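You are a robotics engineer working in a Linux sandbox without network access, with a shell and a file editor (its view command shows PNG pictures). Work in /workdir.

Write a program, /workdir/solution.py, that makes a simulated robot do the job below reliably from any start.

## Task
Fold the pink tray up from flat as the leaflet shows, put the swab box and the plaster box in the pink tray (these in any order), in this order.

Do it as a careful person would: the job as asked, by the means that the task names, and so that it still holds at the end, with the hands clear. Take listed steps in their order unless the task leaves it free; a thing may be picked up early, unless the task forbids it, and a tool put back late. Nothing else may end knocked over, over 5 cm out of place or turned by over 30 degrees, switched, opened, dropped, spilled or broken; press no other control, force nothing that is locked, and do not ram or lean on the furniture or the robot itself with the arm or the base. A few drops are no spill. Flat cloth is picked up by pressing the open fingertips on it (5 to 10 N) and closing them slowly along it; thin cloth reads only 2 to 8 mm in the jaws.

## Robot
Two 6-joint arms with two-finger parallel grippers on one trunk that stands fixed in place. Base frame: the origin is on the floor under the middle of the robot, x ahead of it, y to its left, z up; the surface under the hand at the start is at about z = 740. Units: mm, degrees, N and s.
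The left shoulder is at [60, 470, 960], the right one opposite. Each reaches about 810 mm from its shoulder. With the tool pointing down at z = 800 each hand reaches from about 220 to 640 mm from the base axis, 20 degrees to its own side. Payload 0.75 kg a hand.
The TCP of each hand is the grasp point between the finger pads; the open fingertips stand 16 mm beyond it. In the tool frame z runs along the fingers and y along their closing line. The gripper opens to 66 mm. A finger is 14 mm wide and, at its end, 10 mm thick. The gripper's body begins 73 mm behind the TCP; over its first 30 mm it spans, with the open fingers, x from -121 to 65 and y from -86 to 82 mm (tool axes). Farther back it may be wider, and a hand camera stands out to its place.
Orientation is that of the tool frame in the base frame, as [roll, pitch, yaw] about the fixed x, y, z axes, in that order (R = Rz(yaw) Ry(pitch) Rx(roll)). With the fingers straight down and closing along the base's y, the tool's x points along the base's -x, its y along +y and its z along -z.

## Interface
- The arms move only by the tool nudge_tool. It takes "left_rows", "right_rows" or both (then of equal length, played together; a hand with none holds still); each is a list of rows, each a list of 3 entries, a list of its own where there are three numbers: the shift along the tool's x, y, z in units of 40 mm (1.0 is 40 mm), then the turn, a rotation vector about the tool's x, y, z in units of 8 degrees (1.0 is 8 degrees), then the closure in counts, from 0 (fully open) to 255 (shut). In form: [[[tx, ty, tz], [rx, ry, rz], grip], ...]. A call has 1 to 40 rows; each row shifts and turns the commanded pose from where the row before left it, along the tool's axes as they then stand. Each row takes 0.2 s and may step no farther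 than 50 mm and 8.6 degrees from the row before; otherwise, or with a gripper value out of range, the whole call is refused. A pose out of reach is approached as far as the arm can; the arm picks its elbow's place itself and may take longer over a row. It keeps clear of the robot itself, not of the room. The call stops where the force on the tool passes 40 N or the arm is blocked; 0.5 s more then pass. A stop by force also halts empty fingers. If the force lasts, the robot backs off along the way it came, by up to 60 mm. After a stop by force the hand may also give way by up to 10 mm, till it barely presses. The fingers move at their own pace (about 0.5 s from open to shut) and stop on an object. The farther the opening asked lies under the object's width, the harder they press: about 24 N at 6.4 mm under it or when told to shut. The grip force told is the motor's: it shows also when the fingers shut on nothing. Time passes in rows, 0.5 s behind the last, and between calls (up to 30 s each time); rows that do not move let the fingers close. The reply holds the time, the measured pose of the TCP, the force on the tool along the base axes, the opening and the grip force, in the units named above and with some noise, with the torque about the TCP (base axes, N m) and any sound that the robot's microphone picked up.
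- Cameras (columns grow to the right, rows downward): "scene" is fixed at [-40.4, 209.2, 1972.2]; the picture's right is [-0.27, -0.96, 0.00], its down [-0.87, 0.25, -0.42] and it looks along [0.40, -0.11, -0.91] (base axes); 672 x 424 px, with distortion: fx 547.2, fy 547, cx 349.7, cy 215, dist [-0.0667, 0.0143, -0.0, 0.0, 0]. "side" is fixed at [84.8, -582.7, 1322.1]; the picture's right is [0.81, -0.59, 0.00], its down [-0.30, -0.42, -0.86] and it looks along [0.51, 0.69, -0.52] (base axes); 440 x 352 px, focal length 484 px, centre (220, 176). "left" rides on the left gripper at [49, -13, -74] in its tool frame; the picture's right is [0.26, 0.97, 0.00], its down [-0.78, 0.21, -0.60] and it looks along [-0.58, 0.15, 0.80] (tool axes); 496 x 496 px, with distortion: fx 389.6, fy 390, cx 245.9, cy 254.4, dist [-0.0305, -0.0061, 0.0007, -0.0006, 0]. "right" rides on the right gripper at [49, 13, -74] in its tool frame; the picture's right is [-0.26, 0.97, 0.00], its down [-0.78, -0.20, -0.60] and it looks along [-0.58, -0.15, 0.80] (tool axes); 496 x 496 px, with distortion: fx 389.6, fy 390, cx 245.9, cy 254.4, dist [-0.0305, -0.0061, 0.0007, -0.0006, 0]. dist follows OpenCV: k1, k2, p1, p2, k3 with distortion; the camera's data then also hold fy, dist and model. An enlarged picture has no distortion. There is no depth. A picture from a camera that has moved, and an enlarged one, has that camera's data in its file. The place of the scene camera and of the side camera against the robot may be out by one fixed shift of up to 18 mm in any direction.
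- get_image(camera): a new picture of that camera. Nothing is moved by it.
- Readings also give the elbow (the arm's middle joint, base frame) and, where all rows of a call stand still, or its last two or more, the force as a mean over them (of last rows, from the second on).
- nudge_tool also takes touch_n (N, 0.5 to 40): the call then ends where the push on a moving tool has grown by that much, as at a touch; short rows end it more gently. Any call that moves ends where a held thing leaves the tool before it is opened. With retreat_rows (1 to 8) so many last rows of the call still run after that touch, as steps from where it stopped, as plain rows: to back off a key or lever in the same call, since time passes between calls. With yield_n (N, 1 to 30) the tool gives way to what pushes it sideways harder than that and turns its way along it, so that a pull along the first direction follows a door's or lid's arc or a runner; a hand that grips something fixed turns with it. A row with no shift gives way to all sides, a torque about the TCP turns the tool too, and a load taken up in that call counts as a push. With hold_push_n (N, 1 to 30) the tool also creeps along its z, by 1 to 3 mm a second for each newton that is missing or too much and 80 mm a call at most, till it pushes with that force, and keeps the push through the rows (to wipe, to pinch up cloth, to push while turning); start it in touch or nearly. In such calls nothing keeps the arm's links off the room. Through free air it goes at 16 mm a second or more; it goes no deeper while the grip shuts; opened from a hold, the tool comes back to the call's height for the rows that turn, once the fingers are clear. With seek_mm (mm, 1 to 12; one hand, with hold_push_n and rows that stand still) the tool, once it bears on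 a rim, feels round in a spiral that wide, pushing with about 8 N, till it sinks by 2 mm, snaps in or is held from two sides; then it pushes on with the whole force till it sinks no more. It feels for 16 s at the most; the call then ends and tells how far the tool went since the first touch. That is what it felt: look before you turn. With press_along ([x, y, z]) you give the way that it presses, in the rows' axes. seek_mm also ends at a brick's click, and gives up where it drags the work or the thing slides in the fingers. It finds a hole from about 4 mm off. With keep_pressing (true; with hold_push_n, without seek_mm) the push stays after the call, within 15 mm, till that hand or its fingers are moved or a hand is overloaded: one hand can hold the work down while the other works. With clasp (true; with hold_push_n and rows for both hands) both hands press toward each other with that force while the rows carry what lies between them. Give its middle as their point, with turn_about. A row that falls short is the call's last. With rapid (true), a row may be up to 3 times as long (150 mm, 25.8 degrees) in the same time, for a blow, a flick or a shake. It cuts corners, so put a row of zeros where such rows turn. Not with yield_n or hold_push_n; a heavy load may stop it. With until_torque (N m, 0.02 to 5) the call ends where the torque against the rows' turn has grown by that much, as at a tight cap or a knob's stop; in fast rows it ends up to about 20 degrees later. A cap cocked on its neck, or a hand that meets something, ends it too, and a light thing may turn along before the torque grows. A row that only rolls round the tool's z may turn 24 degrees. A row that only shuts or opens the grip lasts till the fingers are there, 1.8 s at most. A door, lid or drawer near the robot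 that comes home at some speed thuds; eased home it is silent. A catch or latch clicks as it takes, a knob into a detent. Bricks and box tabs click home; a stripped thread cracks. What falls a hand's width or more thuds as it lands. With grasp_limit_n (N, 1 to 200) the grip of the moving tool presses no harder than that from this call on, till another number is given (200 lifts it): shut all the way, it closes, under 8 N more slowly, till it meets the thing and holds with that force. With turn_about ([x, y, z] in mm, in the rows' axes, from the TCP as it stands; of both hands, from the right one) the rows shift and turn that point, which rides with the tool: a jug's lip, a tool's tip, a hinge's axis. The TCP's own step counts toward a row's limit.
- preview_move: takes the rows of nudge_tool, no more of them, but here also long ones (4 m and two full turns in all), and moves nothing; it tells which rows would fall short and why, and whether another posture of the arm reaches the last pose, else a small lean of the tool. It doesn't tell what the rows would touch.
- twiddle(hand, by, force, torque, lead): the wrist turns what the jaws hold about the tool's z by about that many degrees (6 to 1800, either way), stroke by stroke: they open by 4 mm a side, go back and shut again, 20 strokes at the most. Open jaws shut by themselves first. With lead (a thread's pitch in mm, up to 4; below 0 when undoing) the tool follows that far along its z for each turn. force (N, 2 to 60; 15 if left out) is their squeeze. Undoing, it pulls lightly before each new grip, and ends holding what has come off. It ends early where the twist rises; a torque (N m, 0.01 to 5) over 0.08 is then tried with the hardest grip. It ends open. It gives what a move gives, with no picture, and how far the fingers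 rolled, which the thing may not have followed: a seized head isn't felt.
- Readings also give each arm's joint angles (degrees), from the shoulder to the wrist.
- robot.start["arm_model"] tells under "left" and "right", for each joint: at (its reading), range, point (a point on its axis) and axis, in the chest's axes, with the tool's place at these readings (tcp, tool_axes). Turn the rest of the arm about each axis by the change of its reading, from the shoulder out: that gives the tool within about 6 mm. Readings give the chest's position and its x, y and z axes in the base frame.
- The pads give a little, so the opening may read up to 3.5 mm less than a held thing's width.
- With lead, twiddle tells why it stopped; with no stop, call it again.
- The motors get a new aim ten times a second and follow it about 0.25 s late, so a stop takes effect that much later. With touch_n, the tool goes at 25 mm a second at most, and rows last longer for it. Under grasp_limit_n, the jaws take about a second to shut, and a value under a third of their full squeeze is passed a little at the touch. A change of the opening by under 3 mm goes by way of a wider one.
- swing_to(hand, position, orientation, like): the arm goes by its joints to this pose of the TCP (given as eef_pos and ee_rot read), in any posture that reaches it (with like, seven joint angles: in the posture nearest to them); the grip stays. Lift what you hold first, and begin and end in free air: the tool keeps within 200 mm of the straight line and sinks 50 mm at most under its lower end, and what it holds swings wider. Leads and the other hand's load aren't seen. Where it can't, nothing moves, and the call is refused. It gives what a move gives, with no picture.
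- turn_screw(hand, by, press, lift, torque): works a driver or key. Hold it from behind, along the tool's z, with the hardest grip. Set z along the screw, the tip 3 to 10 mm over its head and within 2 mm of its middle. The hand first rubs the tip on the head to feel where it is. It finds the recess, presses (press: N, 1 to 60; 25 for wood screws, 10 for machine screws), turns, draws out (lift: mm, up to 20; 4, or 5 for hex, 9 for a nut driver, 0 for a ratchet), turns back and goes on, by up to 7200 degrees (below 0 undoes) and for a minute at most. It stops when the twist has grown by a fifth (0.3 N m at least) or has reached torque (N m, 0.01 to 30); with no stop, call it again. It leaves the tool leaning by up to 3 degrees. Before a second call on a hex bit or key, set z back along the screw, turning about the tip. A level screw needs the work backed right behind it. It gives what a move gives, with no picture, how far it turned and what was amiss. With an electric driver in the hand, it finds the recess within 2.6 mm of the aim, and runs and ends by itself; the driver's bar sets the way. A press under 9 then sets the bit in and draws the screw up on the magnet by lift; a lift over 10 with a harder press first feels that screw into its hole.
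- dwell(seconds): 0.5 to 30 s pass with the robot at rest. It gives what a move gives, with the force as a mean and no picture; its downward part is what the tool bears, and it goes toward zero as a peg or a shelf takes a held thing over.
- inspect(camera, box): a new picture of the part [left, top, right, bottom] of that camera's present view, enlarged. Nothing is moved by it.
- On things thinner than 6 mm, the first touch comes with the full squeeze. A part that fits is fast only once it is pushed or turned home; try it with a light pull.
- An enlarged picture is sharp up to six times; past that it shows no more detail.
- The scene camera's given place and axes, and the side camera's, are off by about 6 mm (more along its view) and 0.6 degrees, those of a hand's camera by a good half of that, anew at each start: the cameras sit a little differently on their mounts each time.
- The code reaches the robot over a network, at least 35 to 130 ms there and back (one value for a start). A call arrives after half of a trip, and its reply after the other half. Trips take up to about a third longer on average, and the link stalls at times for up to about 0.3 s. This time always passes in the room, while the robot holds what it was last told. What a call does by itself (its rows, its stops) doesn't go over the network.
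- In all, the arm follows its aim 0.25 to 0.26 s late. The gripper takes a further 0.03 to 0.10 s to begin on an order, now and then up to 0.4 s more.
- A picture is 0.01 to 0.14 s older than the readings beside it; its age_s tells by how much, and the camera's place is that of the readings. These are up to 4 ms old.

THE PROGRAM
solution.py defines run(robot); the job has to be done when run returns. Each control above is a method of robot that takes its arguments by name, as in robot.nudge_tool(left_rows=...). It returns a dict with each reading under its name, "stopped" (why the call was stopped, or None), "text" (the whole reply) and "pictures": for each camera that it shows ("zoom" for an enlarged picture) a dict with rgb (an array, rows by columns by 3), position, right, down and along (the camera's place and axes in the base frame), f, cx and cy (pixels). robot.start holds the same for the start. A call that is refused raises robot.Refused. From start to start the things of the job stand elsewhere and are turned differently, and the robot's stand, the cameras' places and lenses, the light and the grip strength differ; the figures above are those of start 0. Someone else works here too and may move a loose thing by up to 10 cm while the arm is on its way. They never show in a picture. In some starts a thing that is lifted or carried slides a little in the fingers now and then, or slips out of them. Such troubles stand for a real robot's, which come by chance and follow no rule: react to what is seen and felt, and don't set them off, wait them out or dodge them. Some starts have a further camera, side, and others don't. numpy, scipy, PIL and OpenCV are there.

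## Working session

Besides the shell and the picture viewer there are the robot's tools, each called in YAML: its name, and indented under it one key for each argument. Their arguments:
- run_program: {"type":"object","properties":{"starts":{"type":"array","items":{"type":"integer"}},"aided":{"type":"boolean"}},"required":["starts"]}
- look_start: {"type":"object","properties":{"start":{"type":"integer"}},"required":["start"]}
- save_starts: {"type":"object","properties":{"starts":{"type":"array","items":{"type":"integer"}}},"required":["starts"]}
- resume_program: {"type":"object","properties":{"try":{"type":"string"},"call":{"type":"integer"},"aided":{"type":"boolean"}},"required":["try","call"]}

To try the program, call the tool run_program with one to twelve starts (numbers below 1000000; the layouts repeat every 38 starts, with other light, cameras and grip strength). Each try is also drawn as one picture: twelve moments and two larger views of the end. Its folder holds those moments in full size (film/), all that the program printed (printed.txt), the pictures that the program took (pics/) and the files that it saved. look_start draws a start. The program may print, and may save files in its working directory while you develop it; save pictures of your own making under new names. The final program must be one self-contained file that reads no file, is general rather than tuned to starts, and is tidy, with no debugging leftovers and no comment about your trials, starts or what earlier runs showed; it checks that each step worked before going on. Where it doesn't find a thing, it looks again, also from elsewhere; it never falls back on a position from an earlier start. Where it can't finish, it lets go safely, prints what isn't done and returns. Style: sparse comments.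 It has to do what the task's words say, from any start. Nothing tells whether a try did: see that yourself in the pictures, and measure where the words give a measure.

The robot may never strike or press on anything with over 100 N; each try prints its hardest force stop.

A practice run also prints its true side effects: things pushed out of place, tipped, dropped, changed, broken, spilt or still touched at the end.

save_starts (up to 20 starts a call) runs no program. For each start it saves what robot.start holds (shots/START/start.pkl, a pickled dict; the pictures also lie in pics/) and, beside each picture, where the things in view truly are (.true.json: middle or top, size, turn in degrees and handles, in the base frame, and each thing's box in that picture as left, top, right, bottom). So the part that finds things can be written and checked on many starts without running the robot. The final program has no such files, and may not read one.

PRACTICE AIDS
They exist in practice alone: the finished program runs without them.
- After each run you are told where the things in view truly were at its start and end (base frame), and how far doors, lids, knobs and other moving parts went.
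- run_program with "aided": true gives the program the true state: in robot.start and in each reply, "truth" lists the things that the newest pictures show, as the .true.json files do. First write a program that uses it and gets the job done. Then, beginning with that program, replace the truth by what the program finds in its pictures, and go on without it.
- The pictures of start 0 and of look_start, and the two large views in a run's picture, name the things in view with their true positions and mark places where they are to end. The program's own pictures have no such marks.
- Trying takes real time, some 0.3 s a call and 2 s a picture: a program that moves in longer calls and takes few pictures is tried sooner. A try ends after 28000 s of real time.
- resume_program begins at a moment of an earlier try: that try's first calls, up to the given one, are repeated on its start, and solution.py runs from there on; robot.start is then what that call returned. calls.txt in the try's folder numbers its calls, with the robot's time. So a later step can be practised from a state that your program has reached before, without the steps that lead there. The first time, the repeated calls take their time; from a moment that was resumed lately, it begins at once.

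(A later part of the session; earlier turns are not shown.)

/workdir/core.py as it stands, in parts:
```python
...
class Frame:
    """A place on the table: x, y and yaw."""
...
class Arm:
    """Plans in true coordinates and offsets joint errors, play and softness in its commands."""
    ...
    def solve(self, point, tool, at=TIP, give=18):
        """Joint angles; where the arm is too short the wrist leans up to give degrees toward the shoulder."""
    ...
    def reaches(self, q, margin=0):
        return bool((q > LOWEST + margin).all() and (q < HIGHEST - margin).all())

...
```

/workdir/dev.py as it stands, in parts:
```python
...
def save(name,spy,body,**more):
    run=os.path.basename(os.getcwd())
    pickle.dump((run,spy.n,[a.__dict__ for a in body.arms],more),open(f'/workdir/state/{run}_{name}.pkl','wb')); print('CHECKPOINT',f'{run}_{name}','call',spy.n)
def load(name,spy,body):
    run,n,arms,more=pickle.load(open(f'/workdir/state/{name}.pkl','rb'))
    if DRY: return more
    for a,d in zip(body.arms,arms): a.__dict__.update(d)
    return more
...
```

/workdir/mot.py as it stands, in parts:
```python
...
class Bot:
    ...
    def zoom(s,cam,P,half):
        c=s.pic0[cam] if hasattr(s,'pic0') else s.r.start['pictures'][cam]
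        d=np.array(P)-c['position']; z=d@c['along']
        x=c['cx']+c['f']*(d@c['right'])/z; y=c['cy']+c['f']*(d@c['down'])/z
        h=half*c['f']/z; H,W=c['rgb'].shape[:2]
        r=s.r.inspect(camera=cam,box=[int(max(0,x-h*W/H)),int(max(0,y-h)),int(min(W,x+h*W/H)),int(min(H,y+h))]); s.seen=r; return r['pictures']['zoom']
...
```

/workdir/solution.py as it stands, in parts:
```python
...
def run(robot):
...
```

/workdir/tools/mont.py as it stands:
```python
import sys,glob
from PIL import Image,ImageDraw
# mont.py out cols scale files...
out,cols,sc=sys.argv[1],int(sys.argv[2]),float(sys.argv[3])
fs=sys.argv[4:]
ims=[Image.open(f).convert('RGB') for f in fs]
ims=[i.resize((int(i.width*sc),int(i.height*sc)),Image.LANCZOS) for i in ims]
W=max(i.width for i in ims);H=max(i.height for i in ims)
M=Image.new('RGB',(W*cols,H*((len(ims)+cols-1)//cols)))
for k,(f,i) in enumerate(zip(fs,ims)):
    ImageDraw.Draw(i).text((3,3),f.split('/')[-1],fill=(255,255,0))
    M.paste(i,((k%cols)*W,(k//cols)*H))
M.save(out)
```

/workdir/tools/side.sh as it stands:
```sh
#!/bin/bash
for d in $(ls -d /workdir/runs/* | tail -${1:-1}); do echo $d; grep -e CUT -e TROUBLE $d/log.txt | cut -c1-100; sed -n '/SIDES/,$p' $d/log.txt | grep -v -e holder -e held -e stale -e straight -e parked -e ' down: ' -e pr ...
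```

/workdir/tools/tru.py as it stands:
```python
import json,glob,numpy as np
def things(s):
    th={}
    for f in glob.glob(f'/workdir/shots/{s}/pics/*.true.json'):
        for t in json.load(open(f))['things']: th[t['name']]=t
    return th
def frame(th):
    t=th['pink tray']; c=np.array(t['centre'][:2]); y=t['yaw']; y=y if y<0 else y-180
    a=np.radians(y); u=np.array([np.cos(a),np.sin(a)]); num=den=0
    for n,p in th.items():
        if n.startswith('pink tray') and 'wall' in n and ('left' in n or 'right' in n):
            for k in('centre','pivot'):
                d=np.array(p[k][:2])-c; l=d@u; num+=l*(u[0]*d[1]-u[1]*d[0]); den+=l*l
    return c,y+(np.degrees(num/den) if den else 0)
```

```bash
cd /workdir && for d in runs/052*; do echo $d; sed '/SIDES/,$d' $d/log.txt | grep -e 'lift 88' -e fold -e parked -e CUT -e TROUB -e 'ear 1[67]' | sed -E 's/z0 t0 //; s/  */ /g; s/\[ /[/g; s/\. / /g; s/tip\[[^]]*\] //' | cut -c1-140; done;  bash tools/side.sh 3 110 | grep -v -e lifting -e under
```

```text
runs/052_start16
13 parked: [390 -13 -85.2] | 
51 lift 88: r err[2 -3.8 -1.3] F[-6.5 6.5 -4.6] [393 -16 -83.6] | FW=80
54 parked: [392 -15 -83.5] | 
60 fold 168: r err[0.9 -1.5 5.9] F[-8.5 8.7 -21 ] [395 -19 -83.3] | FW=155 LFE=-42 RFE=-42
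63 parked: [394 -17 -83.4] | RFE=-32
70 lift 88: r err[0.6 -0.8 -10.9] F[4.6 -5.4 1.2] [395 -19 -83.4] | FW=83 LFE=-32 RFE=-32
73 parked: [395 -17 -83.3] | RFE=-32
80 lift 88: r err[0.1 -0.1 -6.5] F[4.1 -6.1 2.3] [394 -20 -84.6] | BW=28 FW=83 LFE=-32 RFE=-31
83 parked: [394 -19 -84.5] | RFE=-31
89 lift 88: r err[0.3 -0.2 -6 ] F[5.4 -7.7 3.9] [396 -22 -84.4] | BW=93 FW=83 LFE=-31 RFE=-31
92 parked: [396 -21 -84.4] | LFE=-31 RFE=-31
98 fold 168: r err[1.7 6.2 8.8] F[-5.1 3 -14.1] [397 -23 -84.7] | BW=148 FW=83 LBE=-21 LFE=-31 RBE=-21 RFE=-31
101 parked: [398 -21 -84.9] | RFE=-31
107 fold 178.1: r err[-0.9 3.8 13.5] F[-7.3 7.5 -17.8] [399 -23 -84.8] | BW=153 FW=83 LBE=-36 LFE=-31 RBE=-36 RFE=-31
110 parked: [399 -20 -85.] | RFE=-31
117 ear 170: r err[1.2 -0 -0.1] F[-3.4 3.2 -0.8] [401 -22 -84.8] | BW=82 FW=83 LBE=-26 LFE=-31 RBE=169 RFE=-31
120 parked: [400 -19 -85.] | LFE=-31 RFE=-31
127 ear 170: r err[2.9 1.3 -0.7] F[-4 2.5 -1.9] [402 -21 -84.8] | BW=82 FW=83 LBE=-25 LFE=-31 RBE=90 RFE=170
130 parked: [401 -20 -84.8] | RFE=90
137 ear 170: l err[-1.7 -3.1 -0.6] F[7.1 5.9 -3.9] [403 -19 -85.] | BW=85 FW=83 LBE=164 LFE=-31 RBE=90 RFE=90
140 parked: [403 -19 -84.9] | RFE=90
147 ear 170: l err[-2.7 3.9 0 ] F[5.8 2.1 -2.6] [405 -16 -85.1] | BW=81 FW=79 LBE=87 LFE=167 RBE=90 RFE=90
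150 parked: [405 -16 -85.1] | RFE=90
runs/052_start22
25 parked: [394 10 -92.9] | 
67 parked: [384 4 -90.6] | 
74 lift 88: r err[1.9 -1.4 -4.6] F[-4.6 3.1 -0.7] [388 2 -88.7] | FW=22
77 parked: [387 2 -88.7] | 
84 lift 88: r err[-1.8 -5.3 -1 ] F[-1.7 4.1 -3.6] [389 0 -88.4] | FW=84
87 parked: [388 0 -88.4] | 
93 fold 168: r err[-0.2 -2.4 6.1] F[-10.4 9.3 -22 ] [390 -2 -88.2] | FW=156 LFE=-42 RFE=-42
96 parked: [388 0 -88.] | LFE=-32 RFE=-32
103 lift 88: r err[0.7 -0.3 -8.8] F[6.3 -6.1 1.3] [387 -1 -89.2] | BW=17 FW=83 LFE=-33 RFE=-32
106 parked: [387 1 -89.2] | LFE=-33 RFE=-32
113 lift 88: r err[-0.8 3.1 1.3] F[6.6 -8 0.5] [389 -1 -89.] | BW=86 FW=83 LFE=-33 RFE=-32
116 parked: [388 2 -89.] | LFE=-32 RFE=-32
122 fold 168: r err[2 4.9 9.3] F[-7.7 3.4 -14.2] [389 0 -89.2] | BW=148 FW=83 LBE=-22 LFE=-32 RBE=-22 RFE=-32
125 parked: [389 3 -89.2] | LFE=-32 RFE=-32
131 fold 178.0: r err[-0.5 3.5 13.4] F[-10.1 7.3 -17.8] [390 1 -89.2] | BW=153 FW=83 LBE=-37 LFE=-32 RBE=-37 RFE=-32
134 parked: [389 4 -89.2] | LFE=-32 RFE=-32
140 ear 170: r err[2 0.3 0 ] F[-4.2 3.8 -1.9] [390 2 -89.2] | BW=82 FW=83 LBE=-27 LFE=-32 RBE=171 RFE=-32
141 ear 170: r err[2.2 0 -0.9] F[-5.1 5 -0.8] [390 2 -89.2] | BW=82 FW=83 LBE=-27 LFE=-32 RBE=171 RFE=-32
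144 parked: [389 4 -89.2] | LFE=-32 RFE=-32
151 ear 170: r err[2.8 2.5 -0.8] F[-5.5 1.7 -2.5] [391 2 -89.] | BW=82 FW=83 LBE=-27 LFE=-32 RBE=92 RFE=169
154 parked: [390 4 -89.] | LFE=-31
160 ear 170: l err[-1.3 0 -0.5] F[5 4.5 -1.8] [391 4 -89.] | BW=82 FW=83 LBE=172 LFE=-31 RBE=92 RFE=90
163 parked: [390 4 -88.9] | LFE=-31
170 ear 170: l err[-2.5 2.3 -0.4] F[5.1 2.7 -2.3] [393 7 -89.6] | BW=81 FW=80 LBE=90 LFE=169 RBE=92 RFE=90
173 parked: [392 6 -89.6] | LFE=90
runs/052_start28
23 parked: [396 -35 -80.] | 
67 parked: [385 -29 -87.2] | 
74 lift 88: r err[1.6 -1.9 -0.1] F[-5.3 4.9 -6.4] [388 -31 -85.6] | FW=84
77 parked: [387 -31 -85.5] | 
83 fold 168: r err[-0.5 -2.3 5.9] F[-8.9 8.2 -21.2] [388 -33 -85.4] | FW=156 LFE=-43 RFE=-43
86 parked: [387 -31 -85.3] | RFE=-32
93 lift 88: r err[-0.4 -0.6 -9 ] F[3 -6 1.7] [387 -33 -86.1] | BW=31 FW=83 LFE=-32 RFE=-32
96 parked: [387 -31 -86.] | RFE=-32
102 fold 168: r err[1.2 4.7 9.2] F[-7.8 2.2 -13.7] [388 -34 -86.2] | BW=148 FW=83 LBE=-22 LFE=-32 RBE=-22 RFE=-32
105 parked: [387 -32 -86.3] | RFE=-32
111 fold 178.1: r err[-0.1 4.2 13.5] F[-8.7 8.4 -19.4] [389 -33 -86.2] | BW=154 FW=83 LBE=-37 LFE=-32 RBE=-37 RFE=-32
114 parked: [388 -31 -86.3] | RFE=-31
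121 ear 170: r err[0.3 -0.1 -0.1] F[-3.4 4.3 -0.7] [390 -33 -86.3] | BW=82 FW=83 LBE=-28 LFE=-31 RBE=170 RFE=-32
124 parked: [389 -32 -86.3] | RFE=-31
131 ear 170: r err[2 0.6 -1 ] F[-3.2 2.2 -1.7] [392 -35 -86.2] | BW=82 FW=83 LBE=-28 LFE=-31 RBE=90 RFE=171
134 parked: [391 -35 -86.1] | RBE=90 RFE=91
141 ear 170: l err[-2.5 -0.1 -0.8] F[6.9 4.8 -1.2] [394 -32 -86.3] | BW=81 FW=83 LBE=170 LFE=-33 RBE=90 RFE=91
144 parked: [393 -32 -86.3] | RBE=90 RFE=91
151 ear 170: l err[-2.7 3 -0.6] F[5.8 2.7 -2.7] [397 -29 -86.5] | BW=80 FW=79 LBE=90 LFE=168 RBE=90 RFE=91
154 parked: [396 -30 -86.6] | RFE=91
/workdir/runs/052_start16
154 free: r[47.2 91.9 69.8] F[-0.2 -0.3 2.1] [406 -18 -85.1] | BW=86 FW=77 
156 free: r[46 -90.5 77.1] F[-0.6 0.3 2.2] [406 -18 -85.] | BW=86 FW=82 
165 lift 75: r[155.8 -2.4 72.6] F[-1.9 3.4 -0.6] [404 -19 -85.1] | BW=86 FW=82 i-2 o3 t6
166 free: r[186.3 -1.7 83.3] F[-1.1 0.5 2.8] [404 -18 -85.1] | BW=86 FW=82 i-2 o3 t6
175 lift 67: r[156.7 -2 62.4] F[-3.5 4 -0.7] [404 -19 -85.1] | BW=86 FW=82 i13 o28 t33
176 free: r[185.5 -1.7 81.4] F[0.5 -0.1 1.9] [404 -19 -85.1] | BW=86 FW=82 o9 t13
182 raised: r[174 -0.9 61.3] F[-3.6 3.5 -0.5] [404 -20 -85.1] | BW=86 FW=82 i12 o32 t49
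183 roll [58 50 10.] w65.9: r[142.1 0.7 67.2] F[-2.1 1.8 -1.6] [404 -20 -85.] | BW=86 FW=82 i10 o59 t52
184 roll [80 50 10.] w65.8: r[115.1 0.6 64.3] F[-2.8 2.5 -1 ] [404 -20 -85.1] | BW=86 FW=82 i9 o82 t49
185 roll [90 56 10.] w65.9: r[102.7 0.4 63.3] F[-4.6 4.2 -0.7] [404 -20 -85.] | BW=86 FW=82 i11 o91 t57
186 roll [91 78 11.] w65.8: r[96.8 0.5 50.4] F[-4.8 3.3 -3 ] [404 -20 -85.1] | BW=85 FW=83 i12 o91 t80
187 roll [91 95 16.] w39.2: r[83.3 -0 39.6] F[-3.7 4 -3 ] [404 -20 -85.] | BW=86 FW=86 i14 o89 t102
188 roll [90 102 30.] w28.6: r[80.6 -0.2 31 ] F[-0.6 0.4 -3.8] [404 -20 -85.] | BW=86 FW=86 i32 o89 t101
189 roll [90 102 45.] w22.5: r[80.4 0.8 19.1] F[-2 2.4 -3.8] [404 -20 -85.] | BW=86 FW=86 i49 o90 t103
190 roll [89 100 56.] w23.1: r[80.6 -0.8 7.1] F[1.7 -0.6 -2.7] [404 -20 -85.] | BW=86 FW=86 i57 o90 t102
191 pinch w5.7: r[88.3 -0.2 7.1] F[5.9 -6 1.9] [404 -20 -85.] | BW=86 FW=84 i108 o90 t72
193 down w5.7: r[88.1 -0 7.3] F[0.4 -0.5 -16.1] [404 -20 -85.] | BW=86 FW=84 i108 o90 t72
194 light w6.4: r[88.2 0.1 6.9] F[0.5 0.2 -11.7] [404 -20 -85.] | BW=86 FW=84 i104 o90 t76
195 open w10.2: r[89.3 -0.3 6.7] F[0.5 2.2 0.3] [404 -20 -85.] | BW=86 FW=84 i100 o90 t79
197 free: r[80.1 -3.5 80.5] F[-0.9 -0 2.2] [404 -20 -85.] | BW=86 FW=84 i99 o89 t80
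206 lift 75: l[-158.9 -1.5 69.5] F[4.3 2.1 -0.9] [403 -17 -84.9] | BW=86 FW=84 i1 t1 
207 free: l[-188 0.1 80.9] F[0.8 -0.1 2.1] [403 -17 -84.9] | BW=86 FW=84 i1 t1 
216 lift 72: l[-160.7 -3.5 65.2] F[5.2 3.4 -1 ] [403 -15 -85.] | BW=86 FW=84 i14 o22 t37 
217 free: l[-188.4 -1.4 81.4] F[-0 0.7 2 ] [403 -15 -85.] | BW=86 FW=84 o6 t14 
223 raised: l[-174.1 -0.6 61.1] F[4.7 0.9 -1.3] [404 -13 -84.8] | BW=86 FW=84 i11 o28 t55 
224 roll [58 50 10.] w65.8: l[-142.6 -0.4 65.7] F[3.7 2.6 -1.3] [404 -13 -85.] | BW=86 FW=84 i10 o54 t61 
225 roll [80 50 10.] w65.9: l[-114.1 -0.7 63.9] F[4 2.7 -1.9] [404 -13 -84.9] | BW=86 FW=84 i8 o80 t55 
226 roll [90 56 10.] w65.9: l[-101.2 -0.2 63.8] F[4.2 3 -1.6] [404 -13 -85.] | BW=86 FW=84 i9 o90 t60 
227 roll [91 78 11.] w65.8: l[-96 0.3 49 ] F[5.4 3.8 -2.5] [404 -13 -85.] | BW=86 FW=84 i10 o90 t87 
228 roll [91 95 16.] w39.7: l[-83.2 0.6 39.7] F[5.3 3.2 -3.5] [404 -13 -85.] | BW=86 FW=86 i12 o91 t103 
229 roll [90 102 30.] w27.6: l[-79.3 0.7 33 ] F[-1.8 -0.5 -3.4] [404 -13 -85.] | BW=86 FW=86 i25 o91 t105 
230 roll [90 102 45.] w24.4: l[-79 -0.6 22 ] F[3.5 2.3 -4.8] [404 -13 -85.] | BW=86 FW=86 i43 o90 t104 
231 roll [89 100 56.] w23.4: l[-80.2 0.5 7.7] F[-2.4 -1.3 -2.3] [404 -13 -85.] | BW=86 FW=86 i56 o90 t103 
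232 pinch w5.7: l[-87.8 1.1 8.5] F[-5.9 -4.6 0.5] [404 -14 -85.2] | BW=86 FW=86 i107 o90 t74 
234 down w5.7: l[-87.8 1.2 8.3] F[-3.2 -1.1 -14.6] [404 -14 -85.2] | BW=86 FW=86 i107 o90 t74 
235 light w5.9: l[-87.9 1.1 8 ] F[-2.4 -1.8 -11 ] [404 -14 -85.2] | BW=86 FW=86 i103 o90 t77 
236 open w10.4: l[-89.9 -0.1 8 ] F[0.7 0.6 -0.1] [404 -14 -85.2] | BW=86 FW=86 i99 o90 t81 
238 free: l[-81.3 -1.3 79.8] F[1 -0.2 1.5] [405 -14 -85.2] | BW=86 FW=86 i97 o89 t82 
/workdir/runs/052_start22
177 free: r[47.8 92.6 72.5] F[-1.2 1.2 1.8] | BW=86 FW=78 
179 free: r[46.1 -90.4 76.6] F[0.1 -0.8 3.2] | BW=86 FW=82 
188 lift 75: r[157.7 -0.2 69.4] F[-4.8 4.2 -0.2] | BW=86 FW=82 i-2 o4 t4
189 free: r[187.1 -0.4 83.3] F[-0.9 0.6 1.9] | BW=86 FW=82 i-2 o4 t4
198 lift 68: r[158 -0.3 60.8] F[-5.6 2.6 -1 ] | BW=86 FW=82 i14 o26 t38
199 free: r[185.1 -0.5 82.5] F[0.3 0.2 3.1] | BW=86 FW=82 o8 t16
205 raised: r[174.1 -0.6 61.4] F[-5.2 3.7 -1.2] | BW=86 FW=82 i10 o34 t49
206 roll [58 50 10.] w65.8: r[141.4 0.6 67.7] F[-3.4 2.8 -1.8] | BW=86 FW=82 i9 o63 t48
207 roll [80 50 10.] w65.8: r[115.5 0.7 63.9] F[-4.3 2.9 -1.5] | BW=86 FW=82 i8 o85 t46
208 roll [90 56 10.] w65.7: r[103.6 0.6 61.5] F[-5.7 3.1 -1.2] | BW=85 FW=82 i10 o92 t60
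209 roll [91 78 11.] w65.7: r[97.3 0.9 51.1] F[-6.5 3.7 -5.4] | BW=85 FW=82 i19 o92 t72
210 roll [91 95 16.] w39.7: r[81.5 1.9 41.4] F[-0.8 0.9 -2 ] | BW=85 FW=85 i28 o91 t83
211 roll [90 102 30.] w27.6: r[79.4 0.8 31.2] F[0.6 -0.7 -3.2] | BW=86 FW=86 i30 o90 t100
212 roll [90 102 45.] w24.2: r[80.4 2.3 22.1] F[-2.1 0.1 -3.2] | BW=86 FW=86 i43 o90 t104
213 roll [89 100 56.] w26.5: r[81.4 1.8 9.9] F[1.5 0.2 -0.9] | BW=86 FW=86 i53 o90 t102
214 pinch w5.7: r[89.1 2.4 8 ] F[2 -2.3 3.5] | BW=86 FW=84 i107 o90 t73
216 down w5.7: r[89 2.5 8.1] F[-2.7 1.8 -19.8] | BW=86 FW=84 i107 o90 t73
TEXT 217 heard: click, click None
217 light w6.3: r[89.2 2.8 6.3] F[-0.7 0.1 -12.2] | BW=86 FW=84 i92 o90 t88
218 open w10.0: r[90 2 3.4] F[-0.6 0.6 -1.5] | BW=86 FW=84 i92 o89 t88
220 free: r[83.5 -1 78.7] F[-0.7 0.2 2.5] | BW=86 FW=84 i92 o89 t88
229 lift 75: l[-158.1 -0.6 69.5] F[4.6 4.6 -1.1] | BW=86 FW=84 i14 o25 t35 
230 free: l[-186.9 -0.3 81.4] F[-0.7 0.1 2 ] | BW=86 FW=84 o7 t13 
236 raised: l[-174.1 1 61.1] F[4.5 2.5 -0.4] | BW=86 FW=84 i11 o29 t53 
237 roll [58 50 10.] w65.4: l[-142.5 0.8 66.2] F[3.5 1.6 0 ] | BW=86 FW=84 i10 o54 t59 
238 roll [80 50 10.] w65.8: l[-114.7 0.4 63.4] F[5 3 -2.] | BW=86 FW=84 i8 o79 t56 
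239 roll [90 56 10.] w65.8: l[-101.8 0.5 63.6] F[3.9 3.1 -1.5] | BW=86 FW=84 i10 o89 t61 
240 roll [91 78 11.] w65.5: l[-96.6 0.5 49 ] F[4.5 3.2 -2.6] | BW=86 FW=84 i10 o90 t87 
241 roll [91 95 16.] w40.2: l[-83.4 0.5 40.5] F[4.4 3.3 -3.4] | BW=86 FW=86 i25 o91 t90 
242 roll [90 102 30.] w28.4: l[-78.9 -0.3 31.6] F[-0.2 0 -2.8] | BW=86 FW=86 i32 o88 t100 
243 roll [90 102 45.] w24.2: l[-78.9 1.6 22.4] F[1.6 0.1 -4.6] | BW=86 FW=86 i44 o90 t102 
244 roll [89 100 56.] w22.8: l[-81.1 0.8 8.5] F[-2.4 -0.6 -3.1] | BW=86 FW=86 i58 o90 t102 
245 pinch w6.0: l[-87.7 1.1 7.8] F[-8 -5.3 5 ] | BW=86 FW=86 i107 o90 t73 
247 down w6.0: l[-87.6 1.2 7.7] F[2 3.4 -14.3] | BW=86 FW=86 i107 o90 t73 
TEXT 248 heard: click, click None
248 light w6.4: l[-87.9 1.3 6.3] F[-0.1 1.5 -10.6] | BW=86 FW=86 i92 o90 t88 
249 open w10.4: l[-88.5 1.3 5.4] F[-0.1 -0.1 -1.3] | BW=86 FW=86 i92 o89 t88 
251 free: l[-81.7 -2.1 78.4] F[0.2 0.3 1.8] | BW=86 FW=86 i92 o89 t88 
/workdir/runs/052_start28
158 free: r[47.7 93.7 72.1] F[0.8 0.4 3.3] | BW=86 FW=77 
160 free: r[45.1 -89.8 76.6] F[-0.5 0.2 2.3] | BW=86 FW=82 
169 lift 75: r[154.8 -1.1 72.1] F[-3.6 3.4 0.2] [401 -36 -86.7] | BW=86 FW=82 i-2
170 free: r[185.2 -0.3 83.2] F[0 0.5 2.7] [401 -36 -86.7] | BW=86 FW=82 i-2
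179 lift 75: r[158 -1.6 71.8] F[-3.8 4.4 -1 ] [403 -40 -86.6] | BW=86 FW=82 i13 o28 t34
180 free: r[185.6 -2 82.9] F[-0.8 0 2.2] [403 -40 -86.6] | BW=86 FW=82 o8 t13
186 raised: r[173.9 0 61.1] F[-3.8 3.8 -1.4] [406 -43 -86.4] | BW=86 FW=82 i13 o32 t51
187 roll [58 50 10.] w66.0: r[141.5 1 67.5] F[-2.7 0.3 -0.5] [406 -43 -86.3] | BW=86 FW=82 i10 o61 t52
188 roll [80 50 10.] w66.1: r[114.7 -0.4 64.5] F[-3.3 2.8 -0.9] [406 -43 -86.3] | BW=86 FW=82 i8 o84 t48
189 roll [90 56 10.] w65.9: r[103.1 0.1 62 ] F[-4.1 4.3 -1.1] [406 -43 -86.3] | BW=86 FW=82 i11 o91 t60
190 roll [91 78 11.] w65.8: r[95.8 0.5 50.1] F[-4.6 3.7 -3.6] [406 -43 -86.4] | BW=85 FW=82 i17 o91 t76
191 roll [91 95 16.] w40.1: r[83.4 0.7 38.9] F[-3.4 3.3 -3.1] [406 -43 -86.3] | BW=85 FW=85 i20 o91 t96
192 roll [90 102 30.] w28.7: r[80.2 0.4 32.8] F[1 -0.3 -4.9] [406 -43 -86.3] | BW=86 FW=86 i27 o89 t101
193 roll [90 102 45.] w23.4: r[81.2 1.9 23.7] F[-2.2 1 -5.8] [406 -43 -86.3] | BW=86 FW=86 i42 o91 t104
194 roll [89 100 56.] w21.5: r[82.3 2.1 10.7] F[-1.5 -0.6 -3.5] [406 -43 -86.3] | BW=86 FW=86 i55 o90 t103
195 pinch w5.7: r[89.6 2.3 10.3] F[2.7 -2.7 3.1] [406 -42 -86.2] | BW=86 FW=84 i108 o90 t73
197 down w5.7: r[89.6 2.2 10.5] F[-0.7 0.7 -14.7] [406 -42 -86.3] | BW=86 FW=84 i108 o90 t72
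198 light w6.1: r[89.9 2.4 9.5] F[1.9 -1.6 -13.9] [406 -42 -86.3] | BW=86 FW=84 i97 o90 t83
199 open w10.1: r[90.6 2.1 9.2] F[-0.1 -0.3 -1.1] [406 -42 -86.3] | BW=86 FW=84 i96 o89 t83
201 free: r[83 -1.6 79.6] F[-0.1 0.5 2 ] [406 -42 -86.3] | BW=86 FW=84 i96 o89 t83
210 lift 75: l[-159.9 -0.3 69 ] F[6.1 3.5 -0.6] [406 -39 -86.2] | BW=86 FW=84 i14 o24 t37 
211 free: l[-187.7 -0.3 79.9] F[-0.1 0.2 2.8] [406 -39 -86.2] | BW=86 FW=84 o6 t15 
217 raised: l[-173.8 0.4 60.5] F[5.3 3.6 -0.7] [407 -37 -86.4] | BW=86 FW=84 i10 o32 t54 
218 roll [58 50 10.] w65.5: l[-144.7 0.7 64 ] F[3 1.5 -1.5] [407 -37 -86.3] | BW=86 FW=84 i10 o56 t59 
219 roll [80 50 10.] w65.9: l[-114.6 0.5 64.4] F[4.2 3.7 -1.3] [407 -37 -86.3] | BW=86 FW=84 i6 o86 t46 
220 roll [90 56 10.] w65.6: l[-102.7 0.5 62.8] F[6.5 3.9 -1.4] [407 -37 -86.3] | BW=86 FW=84 i9 o91 t61 
221 roll [91 78 11.] w65.7: l[-96.3 0.2 49.7] F[5.9 3.7 -2.8] [407 -37 -86.2] | BW=86 FW=84 i10 o91 t84 
222 roll [91 95 16.] w39.8: l[-82.8 0.3 39.5] F[6 4.2 -2.8] [407 -37 -86.2] | BW=86 FW=86 i12 o91 t100 
223 roll [90 102 30.] w28.2: l[-79 -0.9 31.6] F[-0.8 0.9 -4.5] [407 -37 -86.2] | BW=86 FW=87 i24 o90 t104 
224 roll [90 102 45.] w27.9: l[-81.2 0.6 26 ] F[-3.6 -2.7 -0.4] [407 -37 -86.2] | BW=86 FW=87 i35 o90 t103 
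225 roll [89 100 56.] w23.0: l[-79.6 1.2 15.6] F[-1.4 -2.1 -3.2] [408 -40 -86.6] | BW=86 FW=87 i50 o90 t103 
226 pinch w6.5: l[-85.3 2.6 14.3] F[-5.9 -2 -0.3] [409 -42 -86.6] | BW=86 FW=87 i106 o90 t75 
TEXT 228 heard: click, click None
228 down w6.5: l[-87.2 3.3 13.1] F[-2.5 1 -13.5] [409 -40 -87.1] | BW=86 FW=87 i92 o90 t88 
229 light w6.4: l[-87.2 3.4 13 ] F[3.4 3.8 -12 ] [410 -40 -87.1] | BW=86 FW=87 i92 o90 t88 
230 open w10.4: l[-88 3.4 11.9] F[-0.3 -0.5 -1 ] [410 -40 -87.1] | BW=86 FW=87 i92 o89 t88 
232 free: l[-81.6 0.9 76.3] F[0.4 -0.1 2.2] [410 -40 -87.1] | BW=86 FW=87 i92 o89 t88 
```

```bash
cd /workdir && cp job.py state/job_052.py && cp solution.py state/sol_052.py
for s in 16 28; do grep -B6 'lift 88' runs/052_start$s/log.txt | grep -v -e holder -e stale | sed -E 's/z0 t0 //; s/  */ /g; s/\[ /[/g; s/\. / /g; s/[LR][BF]E=[-0-9]* ?//g' | sed -n '6,24p' | cut -c1-120; done
cat > /tmp/reach.py <<'E'
import sys,pickle; sys.path[:0]=['/workdir','/workdir/tools']
from core import *
import tru
np.set_printoptions(precision=0,suppress=True)
for n in range(38):
    st=pickle.load(open(f'/workdir/shots/{n}/start.pkl','rb')); th=tru.things(n); o=f"{n} cam{st['pictures']['scene']['position']} "
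    for b in 'swab box','plaster box':
        t=th[b]; c=np.array(t['centre']); best=(99,''); yaw=t['yaw']+(90 if t['size'][1]>t['size'][0] else 0)
        for a in Arm('left',st),Arm('right',st):
            for h in 0,180:
                for lean in range(0,70,2):
                    tool=Frame(0,0,yaw+h).tool(0,lean); q=a.solve(np.r_[c[:2],768],tool,0*Z,give=6)
                    if a.reaches(q,2): best=min(best,(lean,a.name[0])); break
        o+=f"{c[:2]} {best[0]}{best[1]} "
    print(o)
print(t)
E
python /tmp/reach.py
```

```text
--
66 down: r tip[9.2 122.4 3.4] err[-1 -0.6 1.3] F[-4.1 1.8 -13.1] [395 -19 -83.2] | FW=83 
67 preload: r tip[9.1 118.1 3.7] err[-1.2 1.5 0.3] F[3.3 -10 -0.9] [395 -19 -83.2] | FW=83 
68 lifting 24: r tip[6.7 103 6.5] err[-3.4 -9.6 -15.7] F[4.8 -7.7 1.6] [395 -19 -83.4] | FW=83 
69 lifting 66: r tip[10 85.5 33.4] err[-0.2 -3.1 -12.7] F[4.7 -6.6 2.4] [395 -19 -83.4] | FW=83 
70 lift 88: r tip[10.7 70.3 39.3] err[0.6 -0.8 -10.9] F[4.6 -5.4 1.2] [395 -19 -83.4] | FW=83 
--
76 down: r tip[8.5 123.6 3.7] err[-1.8 0.6 1.5] F[-4.2 5.8 -6.4] [397 -20 -83.3] | FW=83 
77 preload: r tip[6.4 116 3.6] err[-3.9 -0.5 -0 ] F[3.2 -13.2 1.4] [397 -20 -83.3] | FW=83 
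78 lifting 24: r tip[8.7 111.1 17.5] err[-1.5 -1.5 -4.8] F[6.6 -15.5 2 ] [394 -20 -84.5] | BW=18 FW=83 LOW=1 
79 lifting 66: r tip[8.5 90.7 44.7] err[-1.6 2.1 -1.5] F[5.1 -9.4 -0.4] [394 -20 -84.6] | BW=61 FW=83 
80 lift 88: r tip[10.2 71 43.8] err[0.1 -0.1 -6.5] F[4.1 -6.1 2.3] [394 -20 -84.6] | BW=28 FW=83 
--
83 parked: [394 -19 -84.5] | 
85 held: l tip[-11.9 7.8 7.1] err[0.4 2.6 0.4] F[-2.9 -0.7 -18.2] [396 -22 -84.4] | BW=28 FW=83 
86 down: r tip[9.3 117.9 6.8] err[-0.9 0.3 -3.1] F[0.8 -1.8 -1 ] [396 -22 -84.4] | BW=28 FW=83 
87 preload: r tip[10.3 112.1 6.5] err[0.1 1 -3.5] F[3.6 -9.1 0.4] [396 -22 -84.4] | BW=32 FW=83 
88 lifting 52: r tip[10.4 98.8 20.8] err[0.2 0.2 -4.2] F[4.6 -9.2 0.6] [396 -22 -84.4] | BW=57 FW=83 
89 lift 88: r tip[10.4 70.9 29.1] err[0.3 -0.2 -6 ] F[5.4 -7.7 3.9] [396 -22 -84.4] | BW=93 FW=83 
--
89 down: r tip[9.3 123.8 5.3] err[-0.9 0.7 3.8] F[-5.4 1.4 -15.6] [389 -33 -85.3] | FW=83 
90 preload: r tip[8.4 119 5.2] err[-1.8 2.4 -0.1] F[2.3 -9.1 -2.2] [389 -33 -85.3] | FW=83 
91 lifting 24: r tip[9.1 111.6 17.8] err[-1.1 -0.9 -6.7] F[6.9 -15.4 2.3] [388 -33 -86.1] | BW=16 FW=83 
92 lifting 66: r tip[9 91.4 45.7] err[-1.1 2.8 -2.8] F[5.1 -9.8 -0.4] [387 -33 -86.1] | BW=60 FW=83 
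93 lift 88: r tip[9.8 70.5 43.5] err[-0.4 -0.6 -9 ] F[3 -6 1.7] [387 -33 -86.1] | BW=31 FW=83 
0 cam[ -40.  209. 1972.] [544.  10.] 26r [ 542. -135.] 0r 
1 cam[ 203. -338. 1856.] [532.   4.] 26r [ 559. -166.] 0r 
2 cam[ -10. -204. 1966.] [528. -28.] 14r [ 536. -208.] 0r 
3 cam[ 152.   45. 1672.] [549. 246.] 0l [580.  50.] 99 
4 cam[ 249.  -57. 1661.] [551. 132.] 0l [ 499. -157.] 0r 
5 cam[ 262.  -54. 1671.] [585.  66.] 99 [600. -97.] 20r 
6 cam[  95.  176. 1986.] [537.  87.] 2l [531. -84.] 0r 
7 cam[ 251. -159. 1674.] [546. 101.] 0l [ 548. -116.] 0r 
8 cam[ 112.   10. 1683.] [545.  64.] 8l [ 553. -143.] 0r 
9 cam[ 135. -106. 1649.] [555.  19.] 20l [ 556. -103.] 10r 
10 cam[ 192.   68. 1630.] [550. 213.] 0l [544.  72.] 6l 
11 cam[  52. -123. 1855.] [558. 120.] 0l [545. -33.] 30r 
12 cam[ -70.   31. 1938.] [ 557. -110.] 2r [548.  32.] 16l 
13 cam[ 262.   16. 1675.] [544. 183.] 0l [ 522. -125.] 0r 
14 cam[ 488. -131. 1677.] [555. -41.] 18r [ 546. -174.] 0r 
15 cam[ 252.  -15. 1706.] [483. 199.] 0l [552. -85.] 6r 
16 cam[ 182.  377. 1852.] [585. 146.] 99 [ 600. -189.] 0r 
17 cam[ 142.  -48. 1653.] [541. 120.] 0l [519. -92.] 0r 
18 cam[ 226.  -40. 1673.] [544. 174.] 0l [ 548. -107.] 0r 
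19 cam[  42.   37. 1985.] [539. 120.] 0l [538. -89.] 2r 
20 cam[ 161. -202. 1836.] [543. 122.] 0l [526. -83.] 0r 
21 cam[ 218.   39. 1686.] [542. -38.] 20r [ 554. -221.] 0r 
22 cam[ 208. -220. 1829.] [582. 194.] 0l [ 567. -179.] 0r 
23 cam[  96.  169. 1602.] [553. 203.] 0l [551.  88.] 8l 
24 cam[ 223.  -53. 1660.] [553. 126.] 0l [ 550. -156.] 0r 
25 cam[ 216.   53. 1670.] [557. 129.] 0l [ 488. -118.] 0r 
26 cam[ 199.  178. 1665.] [545. 125.] 0l [ 507. -159.] 0r 
27 cam[ 182.   27. 1635.] [536. 254.] 0l [570.   6.] 99 
28 cam[  48.  289. 2183.] [613.  89.] 99 [ 599. -103.] 99 
29 cam[ 194. -120. 1844.] [558.  20.] 99 [517. 282.] 0l 
30 cam[ 307.   94. 1677.] [560. 295.] 0l [ 458. -156.] 0r 
31 cam[  66. -217. 1854.] [598.  88.] 16l [ 597. -104.] 18r 
32 cam[ 252.   73. 1679.] [551.  65.] 14l [ 506. -156.] 0r 
33 cam[ 460.   54. 1648.] [553. 305.] 0l [484. -65.] 0r 
34 cam[  96.  258. 1989.] [515. 249.] 0l [562.   6.] 99 
35 cam[ 217.   13. 1690.] [551. 192.] 0l [ 548. -106.] 0r 
36 cam[ 128.  131. 1670.] [553. 210.] 0l [549. -45.] 14r 
37 cam[ -60.  -57. 2151.] [501. 333.] 0l [513. -16.] 16r 
{'name': 'plaster box', 'centre': [513.0, -16.0, 759.0], 'size': [54.0, 86.0, 36.0], 'yaw': 3.0, 'tilt': 2, 'foot_top_z': [740.0, 779.0]}
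```

```bash
cd /workdir && ls runs/052_start16/pics | grep zoom.png | tr '\n' ' '; python - <<'E'
import glob,subprocess
f=sorted(glob.glob('runs/052_start16/pics/*zoom.png')); g=sorted(glob.glob('runs/052_start22/pics/*zoom.png'))
subprocess.run(['python','tools/mont.py','view/m.png','3','0.8',f[2],f[5],f[9],f[15],f[16],f[-1],g[5],g[11],g[-2]])
E
```

```text
016_zoom.png 053_zoom.png 069_zoom.png 082_zoom.png 095_zoom.png 108_zoom.png 119_zoom.png 130_zoom.png 141_zoom.png 153_zoom.png 165_zoom.png 177_zoom.png 188_zoom.png 197_zoom.png 208_zoom.png 219_zoom.png 242_zoom.png 253_zoom.png 264_zoom.png 286_zoom.png 
```

View /workdir/view/m.png

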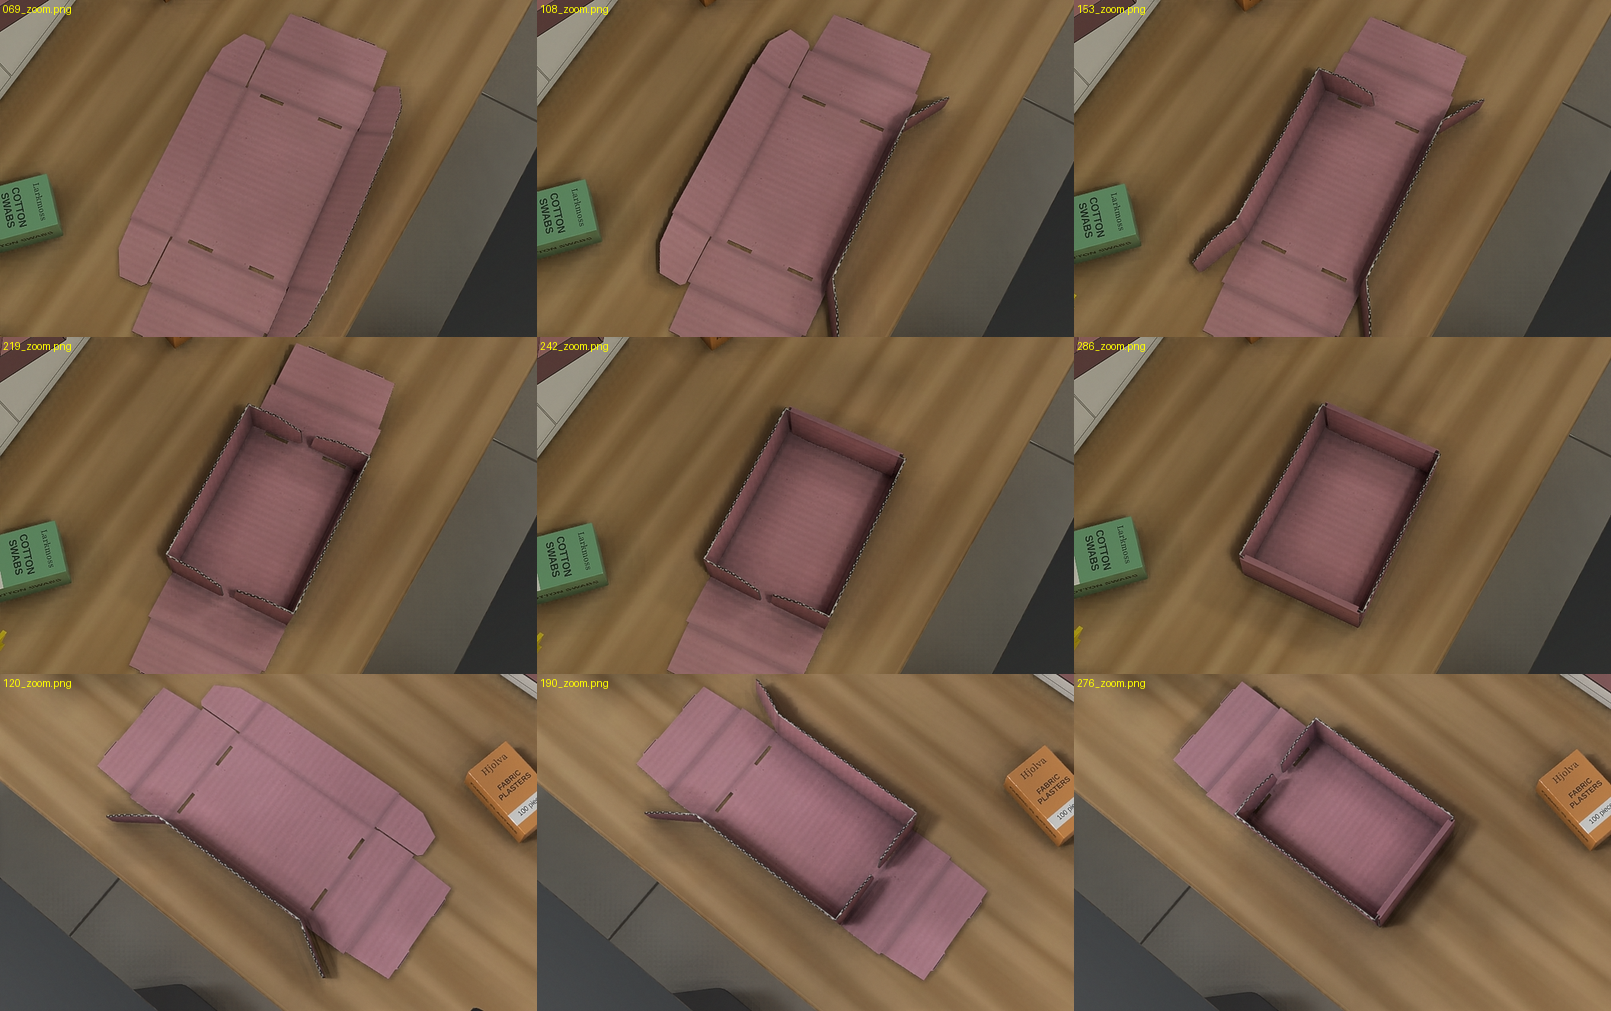

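```bash
cd /workdir && ls runs/052_start16/film | head -20; python - <<'E'
import sys; sys.path[:0]=['tools']
import tru,pickle,numpy as np,collections
seen={}
rows=[]
for n in range(38):
    th=tru.things(n); st=pickle.load(open(f'shots/{n}/start.pkl','rb'))
    for k,t in th.items():
        if not k.startswith('pink'): seen.setdefault(k,[]).append(t)
    rows.append((st['chest position'],st['chest axes'][0]))
for k,v in seen.items():
    c=np.array([t.get('centre',[0,0,0]) for t in v]); print(k,len(v),v[0].get('size'),v[0].get('yaw'),v[0].get('foot_top_z'),'x',c[:,0].min(),c[:,0].max(),'y',c[:,1].min(),c[:,1].max())
print(np.min([r[0] for r in rows],0),np.max([r[0] for r in rows],0),np.abs([r[1][1] for r in rows]).max())
print([(n,tru.things(n).get('sale burst',{}).get('centre',[0,0])[:2]) for n in range(38) if tru.things(n).get('sale burst',{}).get('centre',[0,999])[1]<330])
E
python - <<'E'
from PIL import Image
import glob
fs=sorted(glob.glob('/workdir/runs/052_start16/film/*'))
ims=[Image.open(f) for f in fs]; print([i.size for i in ims][:3])
W,H=ims[0].size
M=Image.new('RGB',(2*W,H))
M.paste(ims[5],(0,0)); M.paste(ims[9],(W,0)); M.save('/workdir/view/m.png')
E
```

```text
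00_0s.png
01_31s.png
02_65s.png
03_95s.png
04_121s.png
05_165s.png
06_223s.png
07_287s.png
08_366s.png
09_459s.png
10_614s.png
11_733s.png
swab box 38 [54.0, 86.0, 36.0] 144.0 [740.0, 776.0] x 483.0 613.0 y -110.0 333.0
plaster box 38 [54.0, 86.0, 36.0] -24.0 [740.0, 776.0] x 458.0 600.0 y -221.0 282.0
sale burst 29 [112.0, 4.0, 129.0] -90.0 [748.0, 877.0] x 479.0 530.0 y 225.0 525.0
figure two tile 16 [36.0, 5.0, 56.0] -90.0 [748.0, 804.0] x 286.0 337.0 y 252.0 552.0
black travel pack 12 [84.0, 44.0, 72.0] 94.0 [740.0, 812.0] x 427.0 477.0 y -470.0 -220.0
black lane ticket 5 [56.0, 3.0, 36.0] -90.0 [748.0, 784.0] x 287.0 337.0 y -528.0 -378.0
yellow travel pack 4 [84.0, 43.0, 72.0] -85.0 [740.0, 812.0] x 422.0 422.0 y -435.0 -335.0
shelf tray leaflet 1 [420.0, 193.0, 265.0] -89.0 [740.0, 1005.0] x 730.0 730.0 y 192.0 192.0
figure seven tile 3 [36.0, 5.0, 56.0] -90.0 [748.0, 804.0] x 287.0 287.0 y 519.0 619.0
figure rail 2 [204.0, 22.0, 39.0] -88.0 [740.0, 779.0] x 442.0 442.0 y 470.0 470.0
white travel pack 3 [84.0, 44.0, 71.0] -87.0 [740.0, 811.0] x 532.0 582.0 y -470.0 -320.0
figure zero tile 2 [36.0, 5.0, 56.0] -90.0 [748.0, 804.0] x 287.0 336.0 y 437.0 587.0
blue travel pack 2 [84.0, 44.0, 71.0] -94.0 [740.0, 811.0] x 527.0 527.0 y -435.0 -335.0
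yellow lane ticket 2 [56.0, 3.0, 36.0] -90.0 [748.0, 784.0] x 287.0 287.0 y -402.0 -302.0
[-1.000e-01 -2.000e-01  9.598e+02] [2.000e-01 3.000e-01 9.602e+02] 0.0004
[(1, [480.0, 325.0]), (2, [480.0, 325.0]), (6, [480.0, 325.0]), (7, [480.0, 325.0]), (8, [480.0, 325.0]), (9, [480.0, 225.0]), (14, [479.0, 325.0]), (21, [480.0, 325.0])]
[(640, 400), (640, 400), (640, 400)]
```

View /workdir/view/m.png

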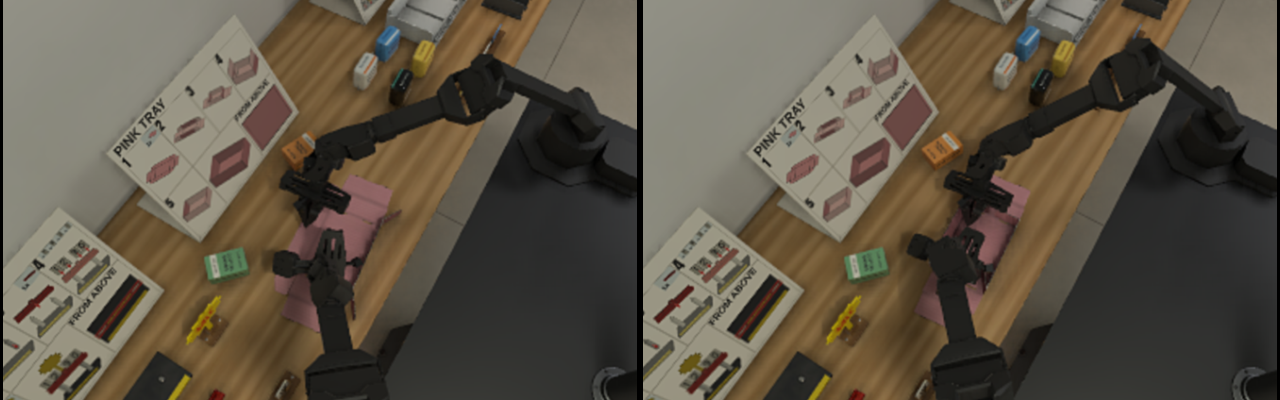

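save_starts:
  starts: [38,39,40,41,42,43,44,45,46,47,48,49,50,51,52,53,54,55,56,57]

```text
shots/38: start.pkl, pics/000_scene.true.json, pics/000_right.true.json, pics/000_left.true.json, pics/000_side.true.json
shots/39: start.pkl, pics/000_scene.true.json, pics/000_right.true.json, pics/000_left.true.json, pics/000_side.true.json
shots/40: start.pkl, pics/000_scene.true.json, pics/000_right.true.json, pics/000_left.true.json, pics/000_side.true.json
shots/41: start.pkl, pics/000_scene.true.json, pics/000_right.true.json, pics/000_left.true.json, pics/000_side.true.json
shots/42: start.pkl, pics/000_scene.true.json, pics/000_right.true.json, pics/000_left.true.json, pics/000_side.true.json
shots/43: start.pkl, pics/000_scene.true.json, pics/000_right.true.json, pics/000_left.true.json, pics/000_side.true.json
shots/44: start.pkl, pics/000_scene.true.json, pics/000_right.true.json, pics/000_left.true.json, pics/000_side.true.json
shots/45: start.pkl, pics/000_scene.true.json, pics/000_right.true.json, pics/000_left.true.json, pics/000_side.true.json
shots/46: start.pkl, pics/000_scene.true.json, pics/000_right.true.json, pics/000_left.true.json, pics/000_side.true.json
shots/47: start.pkl, pics/000_scene.true.json, pics/000_right.true.json, pics/000_left.true.json, pics/000_side.true.json
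shots/48: start.pkl, pics/000_scene.true.json, pics/000_right.true.json, pics/000_left.true.json, pics/000_side.true.json
shots/49: start.pkl, pics/000_scene.true.json, pics/000_right.true.json, pics/000_left.true.json, pics/000_side.true.json
shots/50: start.pkl, pics/000_scene.true.json, pics/000_right.true.json, pics/000_left.true.json, pics/000_side.true.json
shots/51: start.pkl, pics/000_scene.true.json, pics/000_right.true.json, pics/000_left.true.json, pics/000_side.true.json
shots/52: start.pkl, pics/000_scene.true.json, pics/000_right.true.json, pics/000_left.true.json, pics/000_side.true.json
shots/53: start.pkl, pics/000_scene.true.json, pics/000_right.true.json, pics/000_left.true.json, pics/000_side.true.json
shots/54: start.pkl, pics/000_scene.true.json, pics/000_right.true.json, pics/000_left.true.json, pics/000_side.true.json
shots/55: start.pkl, pics/000_scene.true.json, pics/000_right.true.json, pics/000_left.true.json, pics/000_side.true.json
shots/56: start.pkl, pics/000_scene.true.json, pics/000_right.true.json, pics/000_left.true.json, pics/000_side.true.json
shots/57: start.pkl, pics/000_scene.true.json, pics/000_right.true.json, pics/000_left.true.json, pics/000_side.true.json
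```

save_starts:
  starts: [58,59,60,61,62,63,64,65,66,67,68,69,70,71,72,73,74,75,76,77]

```text
shots/58: start.pkl, pics/000_scene.true.json, pics/000_right.true.json, pics/000_left.true.json, pics/000_side.true.json
shots/59: start.pkl, pics/000_scene.true.json, pics/000_right.true.json, pics/000_left.true.json, pics/000_side.true.json
shots/60: start.pkl, pics/000_scene.true.json, pics/000_right.true.json, pics/000_left.true.json, pics/000_side.true.json
shots/61: start.pkl, pics/000_scene.true.json, pics/000_right.true.json, pics/000_left.true.json, pics/000_side.true.json
shots/62: start.pkl, pics/000_scene.true.json, pics/000_right.true.json, pics/000_left.true.json, pics/000_side.true.json
shots/63: start.pkl, pics/000_scene.true.json, pics/000_right.true.json, pics/000_left.true.json, pics/000_side.true.json
shots/64: start.pkl, pics/000_scene.true.json, pics/000_right.true.json, pics/000_left.true.json, pics/000_side.true.json
shots/65: start.pkl, pics/000_scene.true.json, pics/000_right.true.json, pics/000_left.true.json, pics/000_side.true.json
shots/66: start.pkl, pics/000_scene.true.json, pics/000_right.true.json, pics/000_left.true.json, pics/000_side.true.json
shots/67: start.pkl, pics/000_scene.true.json, pics/000_right.true.json, pics/000_left.true.json, pics/000_side.true.json
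shots/68: start.pkl, pics/000_scene.true.json, pics/000_right.true.json, pics/000_left.true.json, pics/000_side.true.json
shots/69: start.pkl, pics/000_scene.true.json, pics/000_right.true.json, pics/000_left.true.json, pics/000_side.true.json
shots/70: start.pkl, pics/000_scene.true.json, pics/000_right.true.json, pics/000_left.true.json, pics/000_side.true.json
shots/71: start.pkl, pics/000_scene.true.json, pics/000_right.true.json, pics/000_left.true.json, pics/000_side.true.json
shots/72: start.pkl, pics/000_scene.true.json, pics/000_right.true.json, pics/000_left.true.json, pics/000_side.true.json
shots/73: start.pkl, pics/000_scene.true.json, pics/000_right.true.json, pics/000_left.true.json, pics/000_side.true.json
shots/74: start.pkl, pics/000_scene.true.json, pics/000_right.true.json, pics/000_left.true.json, pics/000_side.true.json
shots/75: start.pkl, pics/000_scene.true.json, pics/000_right.true.json, pics/000_left.true.json, pics/000_side.true.json
shots/76: start.pkl, pics/000_scene.true.json, pics/000_right.true.json, pics/000_left.true.json, pics/000_side.true.json
shots/77: start.pkl, pics/000_scene.true.json, pics/000_right.true.json, pics/000_left.true.json, pics/000_side.true.json
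```

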